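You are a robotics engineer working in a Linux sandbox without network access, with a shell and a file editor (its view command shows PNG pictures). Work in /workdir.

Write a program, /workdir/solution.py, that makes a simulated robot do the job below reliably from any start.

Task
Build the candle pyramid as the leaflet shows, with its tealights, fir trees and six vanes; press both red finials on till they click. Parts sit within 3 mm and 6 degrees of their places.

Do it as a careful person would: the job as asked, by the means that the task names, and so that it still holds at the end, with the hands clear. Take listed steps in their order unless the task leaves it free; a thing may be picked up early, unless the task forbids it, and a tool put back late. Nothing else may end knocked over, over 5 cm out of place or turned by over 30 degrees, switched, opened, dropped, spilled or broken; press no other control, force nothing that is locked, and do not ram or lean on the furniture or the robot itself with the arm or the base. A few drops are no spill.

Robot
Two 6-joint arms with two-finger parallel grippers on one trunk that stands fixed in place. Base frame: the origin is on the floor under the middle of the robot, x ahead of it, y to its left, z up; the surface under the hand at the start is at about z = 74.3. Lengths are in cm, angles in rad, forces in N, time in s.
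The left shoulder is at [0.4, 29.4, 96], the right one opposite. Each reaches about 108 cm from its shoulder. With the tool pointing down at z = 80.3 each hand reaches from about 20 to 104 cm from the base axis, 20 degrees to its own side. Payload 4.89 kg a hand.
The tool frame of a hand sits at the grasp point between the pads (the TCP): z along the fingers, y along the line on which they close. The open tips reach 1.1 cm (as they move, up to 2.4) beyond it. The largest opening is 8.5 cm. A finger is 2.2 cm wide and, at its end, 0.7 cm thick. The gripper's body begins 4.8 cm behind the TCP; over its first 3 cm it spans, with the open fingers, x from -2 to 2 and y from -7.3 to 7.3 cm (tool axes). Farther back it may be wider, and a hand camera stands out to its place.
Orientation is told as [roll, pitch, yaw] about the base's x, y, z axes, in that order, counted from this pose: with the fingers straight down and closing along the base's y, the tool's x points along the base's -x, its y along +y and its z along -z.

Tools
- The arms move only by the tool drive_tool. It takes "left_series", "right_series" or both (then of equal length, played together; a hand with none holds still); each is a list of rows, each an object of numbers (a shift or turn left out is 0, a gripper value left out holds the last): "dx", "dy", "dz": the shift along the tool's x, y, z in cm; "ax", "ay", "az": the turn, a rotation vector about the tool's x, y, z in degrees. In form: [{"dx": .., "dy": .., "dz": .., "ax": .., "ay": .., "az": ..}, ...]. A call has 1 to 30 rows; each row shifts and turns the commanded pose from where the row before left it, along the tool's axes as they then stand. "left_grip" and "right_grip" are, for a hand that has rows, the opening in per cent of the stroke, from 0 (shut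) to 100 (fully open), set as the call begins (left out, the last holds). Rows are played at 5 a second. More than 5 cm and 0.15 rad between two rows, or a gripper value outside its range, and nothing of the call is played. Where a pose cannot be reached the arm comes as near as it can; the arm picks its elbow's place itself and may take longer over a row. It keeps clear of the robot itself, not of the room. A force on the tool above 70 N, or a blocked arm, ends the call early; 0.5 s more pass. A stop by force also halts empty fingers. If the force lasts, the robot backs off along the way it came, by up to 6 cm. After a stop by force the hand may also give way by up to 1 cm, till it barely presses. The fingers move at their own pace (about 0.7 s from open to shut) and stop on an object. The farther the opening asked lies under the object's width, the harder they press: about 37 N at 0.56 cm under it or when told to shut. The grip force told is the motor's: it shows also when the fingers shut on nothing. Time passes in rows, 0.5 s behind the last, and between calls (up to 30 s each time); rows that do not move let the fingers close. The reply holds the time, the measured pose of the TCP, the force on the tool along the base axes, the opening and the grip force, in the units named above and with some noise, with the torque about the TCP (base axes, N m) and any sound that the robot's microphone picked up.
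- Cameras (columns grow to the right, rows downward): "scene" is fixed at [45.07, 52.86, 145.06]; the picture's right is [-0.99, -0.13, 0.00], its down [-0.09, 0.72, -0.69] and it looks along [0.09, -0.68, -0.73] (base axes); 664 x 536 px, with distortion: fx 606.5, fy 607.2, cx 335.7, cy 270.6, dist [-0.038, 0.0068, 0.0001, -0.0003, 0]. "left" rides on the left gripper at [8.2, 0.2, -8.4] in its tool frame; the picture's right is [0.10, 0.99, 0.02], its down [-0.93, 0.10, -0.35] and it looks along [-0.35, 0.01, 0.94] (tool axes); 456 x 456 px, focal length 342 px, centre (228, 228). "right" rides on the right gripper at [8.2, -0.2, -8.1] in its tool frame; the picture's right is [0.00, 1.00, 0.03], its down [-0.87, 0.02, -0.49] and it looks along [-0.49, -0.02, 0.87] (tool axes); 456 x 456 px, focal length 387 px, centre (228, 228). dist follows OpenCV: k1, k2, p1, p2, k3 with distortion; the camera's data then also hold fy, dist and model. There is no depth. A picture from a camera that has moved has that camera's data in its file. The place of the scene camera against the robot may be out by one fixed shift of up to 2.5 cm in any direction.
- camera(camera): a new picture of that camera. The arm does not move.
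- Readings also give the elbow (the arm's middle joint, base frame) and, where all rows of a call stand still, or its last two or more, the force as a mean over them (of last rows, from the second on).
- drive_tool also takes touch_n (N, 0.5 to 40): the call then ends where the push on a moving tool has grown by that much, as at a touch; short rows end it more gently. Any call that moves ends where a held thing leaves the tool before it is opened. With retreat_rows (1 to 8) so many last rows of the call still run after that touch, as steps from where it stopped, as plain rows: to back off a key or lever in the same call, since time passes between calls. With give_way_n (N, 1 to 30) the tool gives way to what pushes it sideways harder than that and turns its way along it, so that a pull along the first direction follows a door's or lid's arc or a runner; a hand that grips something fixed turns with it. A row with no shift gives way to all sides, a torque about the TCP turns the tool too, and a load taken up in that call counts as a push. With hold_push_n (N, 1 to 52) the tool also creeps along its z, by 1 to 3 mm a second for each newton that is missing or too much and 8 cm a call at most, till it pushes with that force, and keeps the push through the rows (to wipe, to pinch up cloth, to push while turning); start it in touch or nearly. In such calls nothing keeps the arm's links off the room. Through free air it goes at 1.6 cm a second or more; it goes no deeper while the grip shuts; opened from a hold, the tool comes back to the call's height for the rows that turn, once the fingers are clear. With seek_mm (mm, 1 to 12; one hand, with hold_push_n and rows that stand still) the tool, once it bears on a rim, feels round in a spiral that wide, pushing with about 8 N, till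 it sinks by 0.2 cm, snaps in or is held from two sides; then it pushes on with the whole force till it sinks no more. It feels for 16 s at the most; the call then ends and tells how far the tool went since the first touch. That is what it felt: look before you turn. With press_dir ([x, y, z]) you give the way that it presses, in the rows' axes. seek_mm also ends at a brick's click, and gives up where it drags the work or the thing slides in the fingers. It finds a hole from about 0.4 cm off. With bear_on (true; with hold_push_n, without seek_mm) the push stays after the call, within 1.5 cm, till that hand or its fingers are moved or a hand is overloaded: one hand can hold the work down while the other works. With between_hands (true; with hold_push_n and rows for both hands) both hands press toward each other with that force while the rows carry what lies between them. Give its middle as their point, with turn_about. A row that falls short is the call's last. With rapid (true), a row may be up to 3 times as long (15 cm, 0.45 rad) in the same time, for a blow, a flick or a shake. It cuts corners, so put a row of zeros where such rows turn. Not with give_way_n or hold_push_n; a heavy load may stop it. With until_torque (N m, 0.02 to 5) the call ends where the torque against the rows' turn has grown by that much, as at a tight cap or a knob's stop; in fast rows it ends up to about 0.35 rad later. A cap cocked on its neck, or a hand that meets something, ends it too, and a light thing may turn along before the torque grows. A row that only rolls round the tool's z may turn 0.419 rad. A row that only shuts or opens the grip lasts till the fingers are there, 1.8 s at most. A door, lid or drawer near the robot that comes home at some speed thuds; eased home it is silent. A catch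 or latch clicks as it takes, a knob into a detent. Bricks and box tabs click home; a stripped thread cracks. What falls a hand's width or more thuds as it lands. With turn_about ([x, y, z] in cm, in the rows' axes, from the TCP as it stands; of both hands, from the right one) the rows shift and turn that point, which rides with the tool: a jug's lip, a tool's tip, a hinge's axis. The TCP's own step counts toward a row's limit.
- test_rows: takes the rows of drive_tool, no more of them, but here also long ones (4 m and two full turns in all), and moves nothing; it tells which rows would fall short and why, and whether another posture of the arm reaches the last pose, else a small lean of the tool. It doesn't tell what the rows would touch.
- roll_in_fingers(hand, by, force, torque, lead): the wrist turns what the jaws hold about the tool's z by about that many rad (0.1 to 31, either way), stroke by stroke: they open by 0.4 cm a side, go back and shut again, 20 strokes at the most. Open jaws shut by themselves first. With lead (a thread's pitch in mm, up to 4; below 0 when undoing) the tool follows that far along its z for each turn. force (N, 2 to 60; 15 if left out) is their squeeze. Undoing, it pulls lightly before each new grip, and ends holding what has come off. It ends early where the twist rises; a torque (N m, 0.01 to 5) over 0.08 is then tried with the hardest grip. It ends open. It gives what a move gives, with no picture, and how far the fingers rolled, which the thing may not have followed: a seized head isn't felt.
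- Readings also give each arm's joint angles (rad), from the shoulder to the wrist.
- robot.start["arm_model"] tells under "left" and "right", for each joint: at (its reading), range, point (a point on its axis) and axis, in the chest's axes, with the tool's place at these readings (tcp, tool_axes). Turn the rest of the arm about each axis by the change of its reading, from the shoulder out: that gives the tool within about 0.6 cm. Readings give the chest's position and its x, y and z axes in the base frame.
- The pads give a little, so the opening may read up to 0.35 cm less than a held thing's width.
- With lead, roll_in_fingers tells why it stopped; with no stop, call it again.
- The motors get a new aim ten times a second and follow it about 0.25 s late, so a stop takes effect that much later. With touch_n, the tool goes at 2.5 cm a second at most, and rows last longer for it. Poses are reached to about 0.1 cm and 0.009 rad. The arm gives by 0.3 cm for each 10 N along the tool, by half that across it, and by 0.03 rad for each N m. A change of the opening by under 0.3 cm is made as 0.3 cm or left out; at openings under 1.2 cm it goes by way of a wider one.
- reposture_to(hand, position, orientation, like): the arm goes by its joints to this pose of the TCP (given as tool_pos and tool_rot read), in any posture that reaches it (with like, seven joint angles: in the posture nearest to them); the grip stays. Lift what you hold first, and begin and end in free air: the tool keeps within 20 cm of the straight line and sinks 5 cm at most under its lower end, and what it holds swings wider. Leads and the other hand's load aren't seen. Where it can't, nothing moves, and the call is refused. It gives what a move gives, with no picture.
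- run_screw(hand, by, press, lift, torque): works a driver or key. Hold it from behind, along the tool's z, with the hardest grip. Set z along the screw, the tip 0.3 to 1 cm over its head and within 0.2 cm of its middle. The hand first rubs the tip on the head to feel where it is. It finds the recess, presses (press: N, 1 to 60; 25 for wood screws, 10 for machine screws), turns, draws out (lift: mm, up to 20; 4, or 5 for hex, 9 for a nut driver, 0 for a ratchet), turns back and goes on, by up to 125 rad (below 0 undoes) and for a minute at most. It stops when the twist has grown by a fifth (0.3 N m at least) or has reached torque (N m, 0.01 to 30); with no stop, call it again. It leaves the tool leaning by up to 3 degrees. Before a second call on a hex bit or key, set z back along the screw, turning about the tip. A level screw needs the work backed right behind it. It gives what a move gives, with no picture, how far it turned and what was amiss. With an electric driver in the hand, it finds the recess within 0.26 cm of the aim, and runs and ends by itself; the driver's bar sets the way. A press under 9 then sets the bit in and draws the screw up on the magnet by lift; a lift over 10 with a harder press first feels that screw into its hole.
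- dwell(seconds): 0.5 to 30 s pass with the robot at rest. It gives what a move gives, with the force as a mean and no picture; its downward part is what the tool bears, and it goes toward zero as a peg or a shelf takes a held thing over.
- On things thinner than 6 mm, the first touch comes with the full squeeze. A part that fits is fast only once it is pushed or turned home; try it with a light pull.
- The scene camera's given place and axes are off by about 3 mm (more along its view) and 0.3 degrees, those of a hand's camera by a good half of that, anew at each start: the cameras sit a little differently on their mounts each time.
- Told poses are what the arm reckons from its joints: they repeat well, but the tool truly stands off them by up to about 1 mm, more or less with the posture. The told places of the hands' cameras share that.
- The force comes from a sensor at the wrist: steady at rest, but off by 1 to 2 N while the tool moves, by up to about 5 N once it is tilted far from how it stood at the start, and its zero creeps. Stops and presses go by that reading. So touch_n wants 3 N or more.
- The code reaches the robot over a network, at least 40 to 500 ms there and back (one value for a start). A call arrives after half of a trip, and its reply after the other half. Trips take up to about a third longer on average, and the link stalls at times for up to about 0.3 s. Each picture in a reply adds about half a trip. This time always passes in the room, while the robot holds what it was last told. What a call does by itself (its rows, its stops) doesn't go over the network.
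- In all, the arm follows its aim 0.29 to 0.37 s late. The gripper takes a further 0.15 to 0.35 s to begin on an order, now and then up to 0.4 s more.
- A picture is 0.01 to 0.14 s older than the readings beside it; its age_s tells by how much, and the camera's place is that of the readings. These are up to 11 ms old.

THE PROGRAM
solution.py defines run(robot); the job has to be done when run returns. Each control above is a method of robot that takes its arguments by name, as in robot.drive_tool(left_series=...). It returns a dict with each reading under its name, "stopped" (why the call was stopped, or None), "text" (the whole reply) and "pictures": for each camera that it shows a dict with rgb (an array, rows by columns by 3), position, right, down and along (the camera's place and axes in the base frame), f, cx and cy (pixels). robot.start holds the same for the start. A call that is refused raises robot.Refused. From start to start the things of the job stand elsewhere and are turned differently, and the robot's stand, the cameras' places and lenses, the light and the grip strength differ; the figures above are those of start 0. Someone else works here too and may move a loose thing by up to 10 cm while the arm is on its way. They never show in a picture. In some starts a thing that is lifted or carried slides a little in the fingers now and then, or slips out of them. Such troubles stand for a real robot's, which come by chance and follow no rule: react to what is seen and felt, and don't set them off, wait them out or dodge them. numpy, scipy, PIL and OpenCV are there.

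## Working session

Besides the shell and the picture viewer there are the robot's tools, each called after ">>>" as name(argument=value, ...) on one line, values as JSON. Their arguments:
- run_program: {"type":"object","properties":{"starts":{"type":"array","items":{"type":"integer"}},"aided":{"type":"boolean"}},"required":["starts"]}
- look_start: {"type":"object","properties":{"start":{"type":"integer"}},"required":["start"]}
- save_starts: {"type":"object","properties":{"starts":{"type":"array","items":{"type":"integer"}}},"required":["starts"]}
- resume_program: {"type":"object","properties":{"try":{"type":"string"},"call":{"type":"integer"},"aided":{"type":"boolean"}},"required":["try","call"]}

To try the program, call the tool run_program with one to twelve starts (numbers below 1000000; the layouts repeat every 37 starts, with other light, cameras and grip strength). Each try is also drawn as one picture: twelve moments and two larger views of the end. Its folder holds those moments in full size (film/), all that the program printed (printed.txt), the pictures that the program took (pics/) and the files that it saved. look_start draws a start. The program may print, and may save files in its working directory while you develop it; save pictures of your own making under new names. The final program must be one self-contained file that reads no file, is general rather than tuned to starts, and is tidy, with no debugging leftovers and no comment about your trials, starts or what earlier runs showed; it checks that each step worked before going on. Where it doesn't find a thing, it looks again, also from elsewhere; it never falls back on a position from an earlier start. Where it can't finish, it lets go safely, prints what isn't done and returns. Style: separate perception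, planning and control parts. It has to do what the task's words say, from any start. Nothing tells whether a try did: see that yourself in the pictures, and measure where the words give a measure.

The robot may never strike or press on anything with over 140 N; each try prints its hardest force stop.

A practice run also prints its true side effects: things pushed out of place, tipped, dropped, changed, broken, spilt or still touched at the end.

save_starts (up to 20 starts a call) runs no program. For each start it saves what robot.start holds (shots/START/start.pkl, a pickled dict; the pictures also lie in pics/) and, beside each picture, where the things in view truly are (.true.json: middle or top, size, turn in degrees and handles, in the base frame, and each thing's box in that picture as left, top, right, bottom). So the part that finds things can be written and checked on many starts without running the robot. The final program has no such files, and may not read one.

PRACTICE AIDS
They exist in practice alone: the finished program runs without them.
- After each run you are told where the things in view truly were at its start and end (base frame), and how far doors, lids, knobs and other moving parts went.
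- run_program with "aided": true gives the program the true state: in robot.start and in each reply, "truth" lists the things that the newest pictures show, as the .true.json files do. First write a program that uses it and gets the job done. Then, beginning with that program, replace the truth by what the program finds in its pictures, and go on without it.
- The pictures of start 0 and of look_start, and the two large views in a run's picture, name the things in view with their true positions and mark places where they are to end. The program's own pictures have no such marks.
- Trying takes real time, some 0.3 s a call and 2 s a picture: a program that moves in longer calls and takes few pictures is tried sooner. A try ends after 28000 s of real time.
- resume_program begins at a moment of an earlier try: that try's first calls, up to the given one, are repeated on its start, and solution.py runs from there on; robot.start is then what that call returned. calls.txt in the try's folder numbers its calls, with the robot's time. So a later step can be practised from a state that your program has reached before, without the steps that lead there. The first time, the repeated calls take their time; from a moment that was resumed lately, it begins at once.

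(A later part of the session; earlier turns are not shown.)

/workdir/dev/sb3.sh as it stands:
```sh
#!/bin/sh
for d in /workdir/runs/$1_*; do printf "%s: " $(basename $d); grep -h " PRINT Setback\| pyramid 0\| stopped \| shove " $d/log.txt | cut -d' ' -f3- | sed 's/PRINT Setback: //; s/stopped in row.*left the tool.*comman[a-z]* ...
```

>>> run_program(starts=[1135,1244,1249,1472,1584,1697])

```text
start 1135: the program ran to its end; ended at 2258 s after 1081 calls; force stops 0; side effects: none; picture: runs/040_start1135/film.png
truly, at the start (base frame, cm): red tealight middle [44.5, 12.8, 75.8], turned -56.0 degrees; red tealight middle [43.0, 21.4, 75.8], turned 107.0 degrees; red tealight middle [35.3, 13.8, 75.8], turned 8.0 degrees; red tealight middle [50.4, -8.9, 75.8], turned 68.0 degrees; turntable with spindle middle [50.5, 24.3, 85.4], turned 102.0 degrees; green fir tree middle [53.6, 18.3, 78.2], turned -174.0 degrees; green fir tree middle [44.3, 6.6, 78.2], turned -123.0 degrees; green fir tree middle [52.8, 34.6, 78.2], turned 90.0 degrees; turned post middle [59.1, 31.9, 83.1], turned -79.0 degrees; turned post middle [58.0, 37.8, 83.1], turned -79.0 degrees; brown crossbar middle [39.4, -2.2, 76.4], turned 109.0 degrees; slotted vane hub middle [72.7, -24.4, 77.0], turned 176.0 degrees; wooden vane middle [45.8, -23.0, 76.7], turned -79.0 degrees; wooden vane middle [48.1, -35.3, 76.7], turned -79.0 degrees; wooden vane middle [42.4, -39.2, 75.1], turned -80.0 degrees; wooden vane middle [53.9, -32.0, 76.1], turned 94.0 degrees
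truly, at the end (base frame, cm): red tealight middle [64.8, 8.3, 77.8], turned -26.0 degrees; red tealight middle [67.1, -3.9, 77.8], turned 88.0 degrees; red tealight middle [54.7, 6.4, 77.8], turned 111.0 degrees; turntable with spindle middle [60.9, 1.3, 86.4], turned 17.0 degrees; green fir tree middle [62.8, 3.3, 81.0], turned 74.0 degrees; green fir tree middle [61.7, -1.4, 81.0], turned -71.0 degrees; green fir tree middle [58.2, 1.8, 81.0], turned 22.0 degrees; turned post middle [59.1, 11.1, 83.6], turned -113.0 degrees; turned post middle [62.9, -8.5, 83.6], turned -129.0 degrees; brown crossbar middle [61.0, 1.3, 90.0], turned 101.0 degrees; slotted vane hub middle [60.9, 1.3, 96.5], turned 43.0 degrees; wooden vane middle [65.5, 5.5, 96.1], turned 43.0 degrees; wooden vane middle [66.9, -0.5, 96.1], turned -17.0 degrees; wooden vane middle [62.4, -4.7, 96.1], turned -77.0 degrees; wooden vane middle [55.0, 3.1, 96.1], turned 163.0 degrees; wooden vane middle [56.4, -3.0, 96.1], turned -137.0 degrees
The pyramid is built.

start 1244: the program ran to its end; ended at 2041 s after 1095 calls; force stops 0; side effects: none; picture: runs/040_start1244/film.png
truly, at the start (base frame, cm): red tealight middle [61.5, 18.5, 76.0], turned 117.0 degrees; red tealight middle [63.1, 12.0, 76.0], turned 27.0 degrees; red tealight middle [52.4, -4.6, 75.1], turned 43.0 degrees; red tealight middle [63.4, -4.5, 76.0], turned -106.0 degrees; turntable with spindle middle [77.6, 28.5, 84.9], turned -83.0 degrees; green fir tree middle [60.7, 25.7, 78.1], turned 168.0 degrees; green fir tree middle [70.6, 25.6, 78.1], turned 10.0 degrees; green fir tree middle [59.4, 40.5, 78.1], turned -69.0 degrees; turned post middle [76.6, 36.8, 82.7], turned -128.0 degrees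; turned post middle [75.9, 42.3, 82.7], turned -83.0 degrees; brown crossbar middle [56.3, 6.9, 76.5], turned 97.0 degrees; slotted vane hub middle [83.2, -10.0, 77.1], turned -83.0 degrees; wooden vane middle [55.4, -33.8, 75.4], turned -103.0 degrees; wooden vane middle [63.9, -31.7, 75.4], turned 88.0 degrees; wooden vane middle [67.9, -12.3, 76.8], turned -83.0 degrees; wooden vane middle [69.3, -23.8, 76.8], turned -83.0 degrees
truly, at the end (base frame, cm): red tealight middle [81.7, 3.1, 77.8], turned 101.0 degrees; red tealight middle [80.3, 14.5, 77.8], turned 57.0 degrees; red tealight middle [71.0, 13.3, 77.8], turned 58.0 degrees; red tealight middle [72.3, 2.0, 77.8], turned -57.0 degrees; turntable with spindle middle [76.3, 8.2, 85.8], turned -168.0 degrees; green fir tree middle [78.7, 7.4, 80.7], turned -6.0 degrees; green fir tree middle [74.3, 6.5, 80.7], turned 40.0 degrees; green fir tree middle [75.7, 10.7, 80.7], turned 174.0 degrees; turned post middle [75.1, 17.4, 83.2], turned -166.0 degrees; turned post middle [77.5, -0.9, 83.2], turned -121.0 degrees; brown crossbar middle [76.3, 8.3, 89.1], turned 97.0 degrees; slotted vane hub middle [76.3, 8.3, 95.1], turned 49.0 degrees; wooden vane middle [81.9, 7.1, 94.8], turned -11.0 degrees; wooden vane middle [78.2, 2.8, 94.8], turned -71.0 degrees; wooden vane middle [74.5, 13.7, 94.8], turned 109.0 degrees; wooden vane middle [72.5, 3.9, 94.8], turned -131.0 degrees
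The pyramid is built.

start 1249: the program ran to its end; ended at 2668 s after 1410 calls; force stops 0; side effects: none; picture: runs/040_start1249/film.png
truly, at the start (base frame, cm): red tealight middle [46.0, -8.3, 75.1], turned 39.0 degrees; red tealight middle [43.4, -14.2, 75.1], turned 117.0 degrees; red tealight middle [43.9, -27.0, 75.1], turned -63.0 degrees; turntable with spindle middle [64.6, 1.4, 84.2], turned -99.0 degrees; green fir tree middle [49.8, -0.2, 77.3], turned -109.0 degrees; green fir tree middle [58.6, 5.7, 77.3], turned -23.0 degrees; green fir tree middle [66.4, 22.3, 76.5], turned 36.0 degrees; turned post middle [65.9, 9.7, 82.0], turned -99.0 degrees; turned post middle [66.8, 15.3, 82.0], turned -99.0 degrees; brown crossbar middle [38.5, -16.6, 75.6], turned 88.0 degrees; slotted vane hub middle [60.2, -47.0, 76.2], turned -62.0 degrees; wooden vane middle [37.6, -39.4, 75.0], turned 86.0 degrees; wooden vane middle [29.6, -49.8, 74.7], turned 168.0 degrees; wooden vane middle [43.9, -35.8, 76.0], turned -99.0 degrees; wooden vane middle [38.3, -54.4, 74.8], turned -105.0 degrees; wooden vane middle [51.2, -36.9, 76.0], turned -99.0 degrees
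truly, at the end (base frame, cm): red tealight middle [52.1, -23.2, 77.0], turned -6.0 degrees; red tealight middle [61.6, -24.5, 77.0], turned 88.0 degrees; red tealight middle [53.8, -11.6, 77.0], turned -157.0 degrees; red tealight middle [63.3, -12.9, 77.0], turned -46.0 degrees; turntable with spindle middle [57.7, -18.1, 85.0], turned -125.0 degrees; green fir tree middle [57.5, -20.7, 79.9], turned -72.0 degrees; green fir tree middle [60.5, -11.2, 77.2], turned 164.0 degrees; green fir tree middle [55.6, -16.5, 79.9], turned -7.0 degrees; turned post middle [77.3, -39.1, 74.4], turned 171.0 degrees; turned post middle [56.4, -27.3, 82.4], turned -121.0 degrees; brown crossbar middle [38.5, -16.6, 75.6], turned 88.0 degrees; slotted vane hub middle [60.2, -47.0, 76.2], turned -62.0 degrees; wooden vane middle [37.6, -39.4, 75.0], turned 86.0 degrees; wooden vane middle [29.6, -49.8, 74.7], turned 168.0 degrees; wooden vane middle [43.9, -35.8, 76.0], turned -99.0 degrees; wooden vane middle [38.3, -54.5, 74.8], turned -105.0 degrees
Stopped: no way to take up a post. Not done: 1 x post, 1 x crossbar, 2 x finial, 1 x hub, 6 x vane.

start 1472: the program ran to its end; ended at 1928 s after 1065 calls; force stops 0; side effects: none; picture: runs/040_start1472/film.png
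truly, at the start (base frame, cm): red tealight middle [68.3, 10.0, 75.7], turned -57.0 degrees; red tealight middle [69.5, 3.0, 75.7], turned -89.0 degrees; red tealight middle [54.8, 7.9, 74.9], turned -109.0 degrees; red tealight middle [71.6, -4.6, 75.7], turned 132.0 degrees; turntable with spindle middle [81.4, 22.8, 84.8], turned -78.0 degrees; green fir tree middle [66.3, 20.2, 77.9], turned 172.0 degrees; green fir tree middle [69.0, 16.3, 77.9], turned -24.0 degrees; green fir tree middle [63.3, 25.7, 77.9], turned -40.0 degrees; turned post middle [79.7, 31.1, 82.5], turned -167.0 degrees; turned post middle [78.6, 36.5, 82.5], turned -78.0 degrees; brown crossbar middle [63.6, 0.0, 76.2], turned -77.0 degrees; slotted vane hub middle [90.3, -15.4, 76.8], turned -78.0 degrees; wooden vane middle [66.1, -30.4, 75.2], turned -44.0 degrees; wooden vane middle [70.2, -41.9, 75.1], turned -180.0 degrees; wooden vane middle [75.1, -19.0, 76.6], turned -78.0 degrees; wooden vane middle [79.1, -33.5, 76.2], turned 158.0 degrees
truly, at the end (base frame, cm): red tealight middle [85.3, 9.0, 77.6], turned -13.0 degrees; red tealight middle [87.6, -2.3, 77.6], turned -89.0 degrees; red tealight middle [78.3, -4.1, 77.6], turned -127.0 degrees; red tealight middle [76.0, 7.1, 77.6], turned 176.0 degrees; turntable with spindle middle [81.8, 2.5, 85.6], turned -92.0 degrees; green fir tree middle [83.2, 4.7, 80.5], turned 68.0 degrees; green fir tree middle [83.0, 0.2, 80.5], turned 37.0 degrees; green fir tree middle [79.2, 2.6, 80.5], turned -53.0 degrees; turned post middle [83.7, -6.7, 83.0], turned 174.0 degrees; turned post middle [79.9, 11.6, 83.0], turned -96.0 degrees; brown crossbar middle [81.8, 2.5, 88.9], turned 102.0 degrees; slotted vane hub middle [81.8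, 2.5, 95.0], turned 146.0 degrees; wooden vane middle [81.4, -3.3, 94.7], turned -94.0 degrees; wooden vane middle [86.6, -0.8, 94.7], turned -34.0 degrees; wooden vane middle [82.2, 8.2, 94.7], turned 86.0 degrees; wooden vane middle [87.0, 4.9, 94.7], turned 26.0 degrees
The pyramid is built.

start 1584: the program ran to its end; ended at 1894 s after 965 calls; force stops 0; side effects: none; picture: runs/040_start1584/film.png
truly, at the start (base frame, cm): red tealight middle [58.7, 3.0, 76.6], turned -91.0 degrees; red tealight middle [45.7, -15.9, 76.6], turned -97.0 degrees; red tealight middle [32.1, -20.0, 76.4], turned 148.0 degrees; red tealight middle [37.2, -0.5, 76.6], turned -160.0 degrees; turntable with spindle middle [41.2, 11.2, 86.0], turned -150.0 degrees; green fir tree middle [51.4, 6.0, 78.9], turned 66.0 degrees; green fir tree middle [46.4, -5.5, 78.9], turned 166.0 degrees; green fir tree middle [56.9, 13.0, 78.9], turned -102.0 degrees; turned post middle [63.8, 8.2, 83.7], turned -152.0 degrees; turned post middle [67.6, 13.3, 83.8], turned -100.0 degrees; brown crossbar middle [36.9, -16.6, 77.1], turned -86.0 degrees; slotted vane hub middle [58.8, -42.1, 77.8], turned -100.0 degrees; wooden vane middle [35.6, -41.1, 76.8], turned -121.0 degrees; wooden vane middle [29.5, -54.6, 76.0], turned 77.0 degrees; wooden vane middle [42.5, -39.7, 77.5], turned -100.0 degrees; wooden vane middle [39.3, -60.0, 76.4], turned -160.0 degrees
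truly, at the end (base frame, cm): red tealight middle [51.5, -26.5, 78.6], turned -136.0 degrees; red tealight middle [61.4, -28.3, 78.6], turned -127.0 degrees; red tealight middle [53.6, -14.5, 78.6], turned 107.0 degrees; red tealight middle [63.4, -16.3, 78.6], turned 173.0 degrees; turntable with spindle middle [57.5, -21.4, 87.0], turned 158.0 degrees; green fir tree middle [59.1, -23.6, 81.7], turned 143.0 degrees; green fir tree middle [54.8, -21.8, 81.7], turned 124.0 degrees; green fir tree middle [58.5, -18.8, 81.7], turned -157.0 degrees; turned post middle [55.8, -31.1, 84.3], turned -177.0 degrees; turned post middle [59.2, -11.7, 84.3], turned -125.0 degrees; brown crossbar middle [57.5, -21.4, 90.5], turned -100.0 degrees; slotted vane hub middle [57.5, -21.4, 96.9], turned 69.0 degrees; wooden vane middle [63.5, -20.4, 96.6], turned 9.0 degrees; wooden vane middle [59.7, -15.7, 96.6], turned 69.0 degrees; wooden vane middle [61.3, -26.1, 96.6], turned -51.0 degrees; wooden vane middle [51.5, -22.3, 96.6], turned -171.0 degrees
The pyramid is built.

start 1697: the program ran to its end; ended at 1878 s after 1003 calls; force stops 0; side effects: none; picture: runs/040_start1697/film.png
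truly, at the start (base frame, cm): red tealight middle [53.1, 11.0, 76.3], turned 177.0 degrees; red tealight middle [50.9, -1.4, 76.3], turned 6.0 degrees; red tealight middle [39.7, 9.7, 75.9], turned -107.0 degrees; red tealight middle [48.8, -8.8, 76.3], turned 123.0 degrees; turntable with spindle middle [70.9, 14.7, 85.9], turned -99.0 degrees; green fir tree middle [62.0, 15.9, 78.6], turned -122.0 degrees; green fir tree middle [61.6, 10.7, 78.6], turned 43.0 degrees; green fir tree middle [76.8, 26.2, 78.6], turned -58.0 degrees; turned post middle [69.7, 23.1, 83.4], turned 70.0 degrees; turned post middle [71.0, 31.0, 83.4], turned -69.0 degrees; brown crossbar middle [44.5, -2.8, 76.8], turned 81.0 degrees; slotted vane hub middle [65.5, -26.8, 77.5], turned -99.0 degrees; wooden vane middle [38.0, -25.1, 75.7], turned -8.0 degrees; wooden vane middle [48.7, -46.5, 76.0], turned -136.0 degrees; wooden vane middle [47.5, -27.8, 76.8], turned 152.0 degrees; wooden vane middle [40.5, -43.9, 75.8], turned -3.0 degrees
truly, at the end (base frame, cm): red tealight middle [67.7, -12.7, 78.3], turned 162.0 degrees; red tealight middle [59.5, 1.0, 78.3], turned 66.0 degrees; red tealight middle [57.7, -11.2, 78.3], turned -138.0 degrees; red tealight middle [69.6, -0.5, 78.3], turned 125.0 degrees; turntable with spindle middle [63.7, -5.9, 86.8], turned -165.0 degrees; green fir tree middle [63.0, -3.2, 81.4], turned 171.0 degrees; green fir tree middle [61.7, -7.8, 81.4], turned 71.0 degrees; turned post middle [65.2, 4.0, 84.0], turned 33.0 degrees; turned post middle [62.1, -15.7, 84.0], turned -109.0 degrees; brown crossbar middle [63.7, -5.9, 90.4], turned 81.0 degrees; slotted vane hub middle [63.7, -5.9, 96.9], turned 41.0 degrees; wooden vane middle [64.9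, -11.9, 96.5], turned -79.0 degrees; wooden vane middle [62.6, 0.2, 96.5], turned 101.0 degrees; wooden vane middle [68.4, -1.8, 96.5], turned 41.0 degrees; wooden vane middle [57.9, -3.8, 96.5], turned 161.0 degrees; wooden vane middle [69.6, -7.9, 96.5], turned -19.0 degrees
The pyramid is built.
```

```bash
cd /workdir && ls runs | grep ^039; dev/sb3.sh 040 | sed 's/stopped stopped in row [0-9]* ([a-z]* hand): the held thing left[^|]*|//g' | cut -c1-1500
```

```text
040_start1135: 369 a tealight is no longer where it was.|1230 the finial needs another grip.|
040_start1244: 401 the turntable is not over its place.|420 the turntable is not over its place.|441 stopped out of reach 2.16 0.00|441 the left arm did not arrive (out of reach).|532 a turntable is no longer where it was.|558 a turntable is not where it was.|
040_start1249: 274 a tealight is no longer where it was.|845 917 the post does not sit in its place.|1161 the post does not go in.|1331 the post does not go in.|1510 the post does not go in.|1765 shove post right [75.60 -38.27 74.37] [72.69 -37.09 76.11] [0.56 |1784 no way to take up a post.|2017 a post is not to be found.|2235 a post is not to be found.|2452 a post is not to be found.|2641 shove post right [29.15 -44.68 74.61] [31.16 -37.23 77.24] [-0.32|2660 no way to take up a post.|
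040_start1472: 1076 the finial is not over its place.|1105 the finial needs another grip.|
040_start1584: 
040_start1697: 1578 1578 a vane slipped out of the fingers.|
```

```bash
cd /workdir; awk '$3>=795 && $3<=1040 || $3>=1510 && $3<=1830 || $3>2560' runs/040_start1249/log.txt | grep -v -E " route | there | miss |checked" | cut -c1-170; awk '$3>=365 && $3<=640' runs/040_start1244/log.txt | grep -v -E " route | there | miss |checked" | cut -c1-170
```

```text
826541 377 801 felt False 1.60 0.02 [-1.40 0.30 3.40]
826773 381 804 refit post 0.48 [0.03 -0.03 0.03] [-0.07 -0.17 0.03] base 0.53 [0.01 -0.01 0.04] [0.01 0.01 -0.00]
834720 381 804 placed post [0.02 -0.01 0.01] [-0.12 -0.18 0.00]
834965 381 804 placed post [0.02 -0.01 0.01] [-0.12 -0.18 0.00]
835210 381 804 placed post [0.02 -0.01 0.01] [-0.12 -0.18 0.00]
835455 381 804 state
881443 387 822 inspected post 0.48 0.05 0.19
889001 387 822 pickup post left 1.71 1.86 0.19 [65.83 9.56 88.22]
898757 393 837 gripped False 1.86 1.83 40.20 [-0.50 0.20 1.20]
898991 395 839 refit post 0.42 [0.01 0.12 -0.02] [0.75 0.53 -0.01]
905832 397 845 stopped stopped in row 15 (left hand): the held thing left the tool; the comma 1.13 1.70
906032 406 863 refit post 0.06 [-2.90 0.36 0.36] [0.60 13.94 -0.26] base 0.44 [-0.02 0.05 -0.00] [-0.06 -0.07 -0.05]
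915022 411 870 refit post 0.03 [-0.11 -0.06 -0.04] [-0.66 0.24 3.05] base 0.48 [0.02 0.02 -0.00] [0.03 0.02 -0.05]
923136 422 893 refit base 0.49 [-0.09 -0.02 -0.01] [-0.02 -0.01 0.01]
931660 422 893 inspected post 0.04 7.94 3.34
940307 433 917 refit base 0.45 [0.12 -0.10 0.06] [-0.06 -0.01 -0.07]
948828 433 917 inspected post 0.07 0.41 2.93
957307 433 917 PRINT Setback: the post does not sit in its place.
957543 446 939 post [0.09 0.06 0.06 0.05]
957732 446 939 post [0.44 0.19 0.11 0.07]
957921 446 939 collected {}
969001 452 951 inspected post 0.41 0.12 98.06
976559 452 951 pickup post left 5.03 1.86 53.06 [62.84 -2.22 77.25]
986501 458 965 gripped False 1.86 1.80 40.60 [-1.00 1.30 -3.00]
986735 460 968 refit post 0.37 [0.13 0.13 0.13] [0.88 -2.40 0.02]
993660 471 994 refit post 0.43 [-0.03 0.06 -0.09] [-0.30 1.82 -0.01] base 0.45 [-0.09 0.08 -0.02] [0.13 -0.10 0.17]
1003012 474 1002 felt True 1.63 0.60 [0.70 2.00 -0.40]
1003244 475 1004 felt True 1.63 0.60 [1.10 2.00 -0.40]
1003560 484 1026 refit post 0.40 [0.07 -0.01 -0.01] [-0.04 -0.32 0.02] base 0.44 [0.00 -0.04 -0.02] [-0.02 0.09 -0.03]
1012731 486 1033 felt True 1.63 0.58 [0.90 2.80 0.90]
1012963 487 1034 felt True 1.63 0.58 [0.80 2.60 0.70]
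1173102 719 1510 PRINT Setback: the post does not go in.
1173368 738 1563 post [0.10 0.10 0.07 0.05]
1173557 738 1563 post [0.07 0.06 0.06 0.05]
1173746 738 1563 collected {'post': 1}
1185194 784 1641 post [0.08 0.07 0.06 0.04]
1185383 784 1641 post [0.09 0.06 0.05 0.05]
1185572 784 1641 collected {'post': 1}
1206017 793 1658 post [0.05 0.04 0.03 0.02]
1206206 793 1658 post [0.15 0.12 0.05 0.04]
1206395 793 1658 collected {'post': 1}
1217305 802 1671 post [0.09 0.06 0.05 0.05]
1217494 802 1671 post [0.06 0.06 0.05 0.04]
1217683 802 1671 collected {'post': 1}
1228590 811 1685 post [0.07 0.04 0.04 0.03]
1228779 811 1685 post [0.07 0.06 0.05 0.05]
1228968 811 1685 collected {'post': 1}
1239872 820 1698 post [0.10 0.08 0.07 0.06]
1240061 820 1698 post [0.11 0.07 0.04 0.04]
1240250 820 1698 collected {'post': 1}
1251154 829 1713 post [0.04 0.04 0.04 0.03]
1251343 829 1713 post [0.19 0.18 0.18 0.17]
1251532 829 1713 collected {'post': 1}
1262436 838 1726 post [0.07 0.05 0.05 0.03]
1262625 838 1726 post [0.18 0.16 0.12 0.07]
1262814 838 1726 collected {'post': 1}
1273721 847 1740 post [0.07 0.06 0.05 0.04]
1273910 847 1740 post [0.15 0.15 0.15 0.14]
1274099 847 1740 collected {'post': 1}
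1285009 856 1754 post [0.11 0.10 0.05 0.04]
1285198 856 1754 post [0.35 0.14 0.09 0.05]
1285387 856 1754 collected {}
1296469 862 1765 inspected post 0.43 0.08 89.85
1304029 862 1765 shove post right [75.60 -38.27 74.37] [72.69 -37.09 76.11] [0.56 0.10 -0.82] [1.80 -3.12 0.00]
1304431 867 1784 PRINT Setback: no way to take up a post.
1304616 878 1799 post [0.08 0.06 0.04 0.03]
1304805 878 1799 post [0.09 0.05 0.02 0.00]
1304994 878 1799 collected {'post': 1}
1762783 1359 2573 post [0.07 0.06 0.05 0.03]
1762972 1359 2573 post [0.07 0.07 0.05 0.04]
1763161 1359 2573 collected {'post': 1}
1774068 1368 2587 post [0.12 0.08 0.06 0.05]
1774257 1368 2587 post [0.07 0.07 0.04 0.04]
1774446 1368 2587 collected {'post': 1}
1785353 1377 2601 post [0.05 0.04 0.04 0.03]
1785542 1377 2601 post [0.19 0.18 0.17 0.16]
1785731 1377 2601 collected {'post': 1}
1796638 1386 2614 post [0.07 0.06 0.05 0.03]
1796827 1386 2614 post [0.15 0.14 0.09 0.07]
1797016 1386 2614 collected {'post': 1}
1807926 1395 2628 post [0.07 0.05 0.05 0.04]
1808115 1395 2628 post [0.20 0.15 0.15 0.05]
1808304 1395 2628 collected {}
1819389 1401 2641 inspected post 0.20 0.21 89.21
1826951 1401 2641 shove post right [29.15 -44.68 74.61] [31.16 -37.23 77.24] [-0.32 0.00 -0.95] [-0.93 -3.48 0.00]
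1827353 1406 2660 PRINT Setback: no way to take up a post.
1827412 1406 2660 PRINT Stopped: no way to take up a post. Not done: 1 x post, 1 x crossbar, 2 x finial, 1 x hub, 6 x vane.
1827619 1410 2668 end 285.62
434481 205 372 gripped False 1.28 1.24 93.10 [1.00 -0.20 0.70]
434715 207 374 refit turntable 0.17 [0.06 -0.04 0.04] [-0.02 -1.29 -11.01]
441685 219 398 refit turntable 0.11 [0.12 0.12 -0.14] [0.82 1.57 48.31] base 0.42 [0.07 0.05 0.02] [0.03 0.03 -0.03]
450678 220 398 refit turntable 0.15 [-0.16 0.14 0.02] [1.39 1.06 41.89]
457481 221 401 PRINT Setback: the turntable is not over its place.
457676 231 417 refit turntable 0.11 [0.48 0.26 -0.13] [0.90 -2.19 -0.97] base 0.49 [-0.01 -0.05 -0.03] [0.02 -0.05 -0.02]
466669 232 417 refit turntable 0.11 [0.08 0.18 -0.03] [1.19 -0.34 0.23]
473472 233 420 PRINT Setback: the turntable is not over its place.
473583 239 441 stopped out of reach 2.16 0.00
473641 239 441 PRINT Setback: the left arm did not arrive (out of reach).
474382 286 511 turntable [0.23 0.14 0.11 0.08]
474576 286 511 collected {}
494156 292 524 inspected turntable 0.17 0.34 3.70
501719 292 524 pickup turntable right 1.34 1.28 58.64 [86.38 -21.57 82.75]
510463 295 532 PRINT Setback: a turntable is no longer where it was.
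510661 306 548 turntable [0.20 0.07 0.06 0.06]
510855 306 548 collected {}
520897 312 558 inspected turntable 0.12 0.40 2.20
528460 312 558 PRINT Setback: a turntable is not where it was.
528652 323 574 turntable [0.18 0.08 0.06 0.05]
528846 323 574 turntable [0.44 0.14 0.13 0.05]
529040 323 574 collected {}
539082 329 586 inspected turntable 0.49 0.18 22.43
546645 329 586 pickup turntable right 2.33 1.28 62.43 [85.49 -23.10 82.39]
555561 336 602 gripped False 1.28 1.24 92.80 [0.50 -0.50 -0.30]
555795 338 604 refit turntable 0.53 [0.01 0.02 0.03] [0.02 0.09 -1.47]
562723 348 621 refit turntable 0.52 [-0.02 0.02 0.03] [0.09 0.05 -0.05] base 0.59 [-0.05 0.01 0.02] [-0.04 0.04 0.03]
571896 350 628 felt False 1.51 -0.02 [0.80 0.10 1.20]
572128 354 631 refit turntable 0.63 [0.00 -0.02 0.01] [0.08 0.10 0.02] base 0.55 [0.02 -0.02 0.01] [-0.04 -0.04 0.04]
580078 354 631 placed turntable [0.01 -0.03 -0.02] [0.01 -0.03 -0.00]
580328 354 631 placed turntable [0.01 -0.03 -0.02] [0.01 -0.03 -0.00]
580578 354 631 placed turntable [0.01 -0.03 -0.02] [0.01 -0.03 -0.00]
580828 354 631 state
```

```bash
cd /workdir && ls runs | tail -12 && wc -l src/*.py && cat dev/sb3.sh && cat dev/D.py
```

```text
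038_start1021
038_start1131
038_start1135
038_start1244
038_start1356
038_start906
040_start1135
040_start1244
040_start1249
040_start1472
040_start1584
040_start1697
    16 src/00_head.py
   382 src/10_geometry.py
   180 src/20_models.py
   286 src/30_fit.py
    47 src/35_calibrate.py
   269 src/40_find.py
    73 src/42_track.py
   122 src/45_scene.py
   148 src/50_kinematics.py
   171 src/55_routes.py
   341 src/60_grasps.py
    87 src/65_matings.py
   206 src/70_control.py
   478 src/80_job.py
  2806 total
#!/bin/sh
for d in /workdir/runs/$1_*; do printf "%s: " $(basename $d); grep -h " PRINT Setback\| pyramid 0\| stopped \| shove " $d/log.txt | cut -d' ' -f3- | sed 's/PRINT Setback: //; s/stopped in row.*left the tool.*comman[a-z]*/slide/' | cut -c1-70 | tr '\n' '|'; echo; done
"""dev helpers: loads all src files into one namespace"""
import glob,pickle,json,time,sys,os
_src=''.join(open(f).read() for f in sorted(glob.glob('/workdir/src/*.py')))
open(f'/workdir/tmp/all.py','w').write(_src)
exec(compile(_src,'/workdir/tmp/all.py','exec'))
np.set_printoptions(suppress=True,precision=3,linewidth=170)
SV=sorted(int(os.path.basename(f)[:-4]) for f in glob.glob('/workdir/data/sv/*.pkl'))
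def load_views(n):
    d=pickle.load(open(f'/workdir/data/sv/{n}.pkl','rb')); out=[]
    for s,tag,pic,tools,op in d['log']:
        v=View(pic,told_pose(pic),s,tools,[Body(finger_shape(round(op[k],1)),tools[k]) for k in tools]); v.tag=tag; v.op=op; out.append(v)
    return out
def truth(n):
    T={}
    for f in glob.glob(f'/workdir/shots/{n%37}/pics/*.true.json'):
        j=json.load(open(f))
        for t in (j if isinstance(j,list) else j['things']): T[(t['name'],tuple(t['centre']))]=t
    return list(T.values())
def overlay(v,bodies,others=(),centre=None,half=None,size=456,pose=None,text=None,cols=((0,255,0),(0,255,255),(255,0,255))):
    if centre is None: c=v.size/2-.5; h=v.size.max()/2
    else: c=v.project(np.asarray(centre,float)); h=half*v.focal[0]/norm(centre-v.eye)
    k=size/2/h; M=np.array([[k,0,size/2-k*c[0]],[0,k,size/2-k*c[1]]])
    im=cv2.warpAffine(v.rgb[...,::-1],M,(size,size),flags=cv2.INTER_CUBIC)
    for i,b in enumerate(bodies):
        o=visible_outline(b,v,list(others)+list(bodies)); px=v.project(apply(b.parent(v)@b.pose,b.scale*o.points),pose)
        for p in (px*k+M[:,2]).round().astype(int):
            if 0<=p[0]<size and 0<=p[1]<size: im[p[1]:p[1]+1+(k>2),p[0]:p[0]+1+(k>2)]=cols[i%len(cols)]
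    if text: cv2.putText(im,text,(3,12),0,.42,(255,255,255),1)
    return im
def mont(ims,cols,out='/workdir/v/a.png'):
    ims=list(ims)
    while len(ims)%cols: ims.append(ims[0]*0)
    cv2.imwrite(out,np.vstack([np.hstack(ims[k:k+cols]) for k in range(0,len(ims),cols)]))
def cal_views(n):
    V=[v for v in load_views(n) if v.tag!='rest']; P,s,C,M=pickle.load(open(f'/workdir/tmp/cal{n}.pkl','rb'))
    for v,c in zip(V,C): v.pose=c
    pal=palettes(V,P)
    for v in V: v.palette=pal[v.camera]
    return V,Body(BASE,P,s)
def true_bodies(n,s):
    out=[]
    for t in truth(n):
        kind=next(k for k,w in (('tealight','tealight'),('turntable','turntable'),('tree','tree'),('post','post'),('crossbar','crossbar'),('hub','hub'),('finial','finial'),('vane','wooden vane'),(None,'')) if w in t['name'])
        if kind and t.get('tilt',0)<5:
            sh=SHAPES[kind]; out.append((kind,Body(sh,upright(t['centre'],t['yaw']*DEG)@shift(-s*sh.middle),s)))
    return out
def paramfit(make,p0,sig,obs,reaches=(3,2,1.5,1,1,.8)):
    """make(p)->Shape ; obs=[(view,pose,scale,others)] ; numeric fit of shape parameters"""
    p=np.array(p0,float); sig=np.array(sig,float)
    for reach in reaches:
        sh=make(p); shs=[make(p+1e-4*e) for e in np.eye(len(p))]; H=np.diag(sig**-2.); g=-H@(p-p0); a=b=0
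        for v,pose,s,others in obs:
            body=Body(sh,pose,s); o=visible_outline(body,v,others)
            if len(o.points)<4: continue
            m=EdgeMatch(body,o,v,v.pose,reach); J=[]
            for s2 in shs:
                q=s2.outline(local(pose,v.eye)/s).points; d=q[((o.points[:,None]-q)**2).sum(-1).argmin(1)]-o.points; d[norm(d)>2e-3]=0
                J.append(dot(s*d@pose[:3,:3].T,m.gradient)/1e-4)
            J=np.array(J).T; w=m.weights(reach); H+=(J.T*w*4)@J; g+=(J.T*w*4)@m.offset; a+=w.sum(); b+=m.share.sum()
        p+=np.linalg.solve(H,g)
    return p,a/(b+1)
NOTES=[]
def NOTE(*a): NOTES.append(a)
TRUEKINDS={'red tealight':'tealight','turntable with spindle':'turntable','green fir tree':'tree','turned post':'post','brown crossbar':'crossbar','slotted vane hub':'hub','wooden vane':'vane','red finial':'finial'}
_W={}
def entry(folder,pos):
    """load a NOTE entry of a run"""
    if not _W:
        src=open('/workdir/dev/wrap.py').read(); exec(src[:src.index('def _txt')],globals()); _W[1]=1
    folder=glob.glob(f'/workdir/runs/{folder}')[0]; f=open(folder+'/log.pkl','rb'); f.seek(pos); u=_U(f); u.folder=folder; return u.load()
def lines(folder,tag):
    import re
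    return [(int(l.split()[0]),l.rstrip()) for l in open(glob.glob(f'/workdir/runs/{folder}')[0]+'/log.txt') if re.match(r'\d+ \d+ \d+ '+tag,l)]
def tiles(e,half=4,size=300,raw=False,focus=None):
    if e[0]=='refit': V,B,O=e[2],[f for f,_ in e[4]],e[5]
    elif e[0]=='inspected': V,B,O=e[5],[e[7]],e[8]
    elif e[0]=='shown': V,B,O=e[3],[e[5]],[]
    elif e[0]=='checked': return [overlay(e[2],[] if raw else e[3].loose,size=size)]
    elif e[0]=='collected': return [overlay(v,[] if raw else e[3].loose,size=size) for v in e[2]]
    c=B[0].middle if focus is None else B[0].point(focus)
    return [overlay(v,[] if raw else B,O,apply(B[0].parent(v),c),half,size,text=v.name) for v in V]
@lru_cache(None)
def _picmap(folder):
    calls=[l.split() for l in open(folder+'/calls.txt')]; n=int(open(folder+'/log.txt').read().strip().split('\n')[-1].split()[1]); off=len(calls)-n
    cams=[int(c[0])-off for c in calls if c[3]=='camera' and int(c[0])>off]
    fs=sorted(glob.glob(folder+'/pics/*.png'),key=lambda f:int(os.path.basename(f).split('_')[0])); return dict(zip(cams,fs[-len(cams):]))
def _picfile(folder,name): return _picmap(folder)[int(name.split('_')[0])-1]
class Replay:
    """views of a run of the final build, from its pictures alone"""
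    def __init__(self,folder):
        self.dir=glob.glob(f'/workdir/runs/{folder}')[0]+'/pics/'
        self.names=sorted((os.path.basename(f)[:-4] for f in glob.glob(self.dir+'*.png')),key=lambda n:int(n.split('_')[0]))
        V=[View(p,told_pose(p),n.split('_')[1]) for n in self.names[3:17] for p in [self.pic(n)]]
        fit=calibrate(V); self.base=fit.bodies[0]; self.corr={s:fit.mount(s) for s in SIDES}; self.pal={v.camera:v.palette for v in V}
    def pic(self,n):
        p=json.load(open(self.dir+n+'.json')); p['rgb']=cv2.imread(self.dir+n+'.png')[...,::-1].copy(); return p
    def view(self,n):
        if isinstance(n,int): n=next(x for x in self.names if int(x.split('_')[0])==n)
        p=self.pic(n); s=n.split('_')[1]; v=View(p,told_pose(p)@self.corr[s],s); v.palette=self.pal[s]; return v
```

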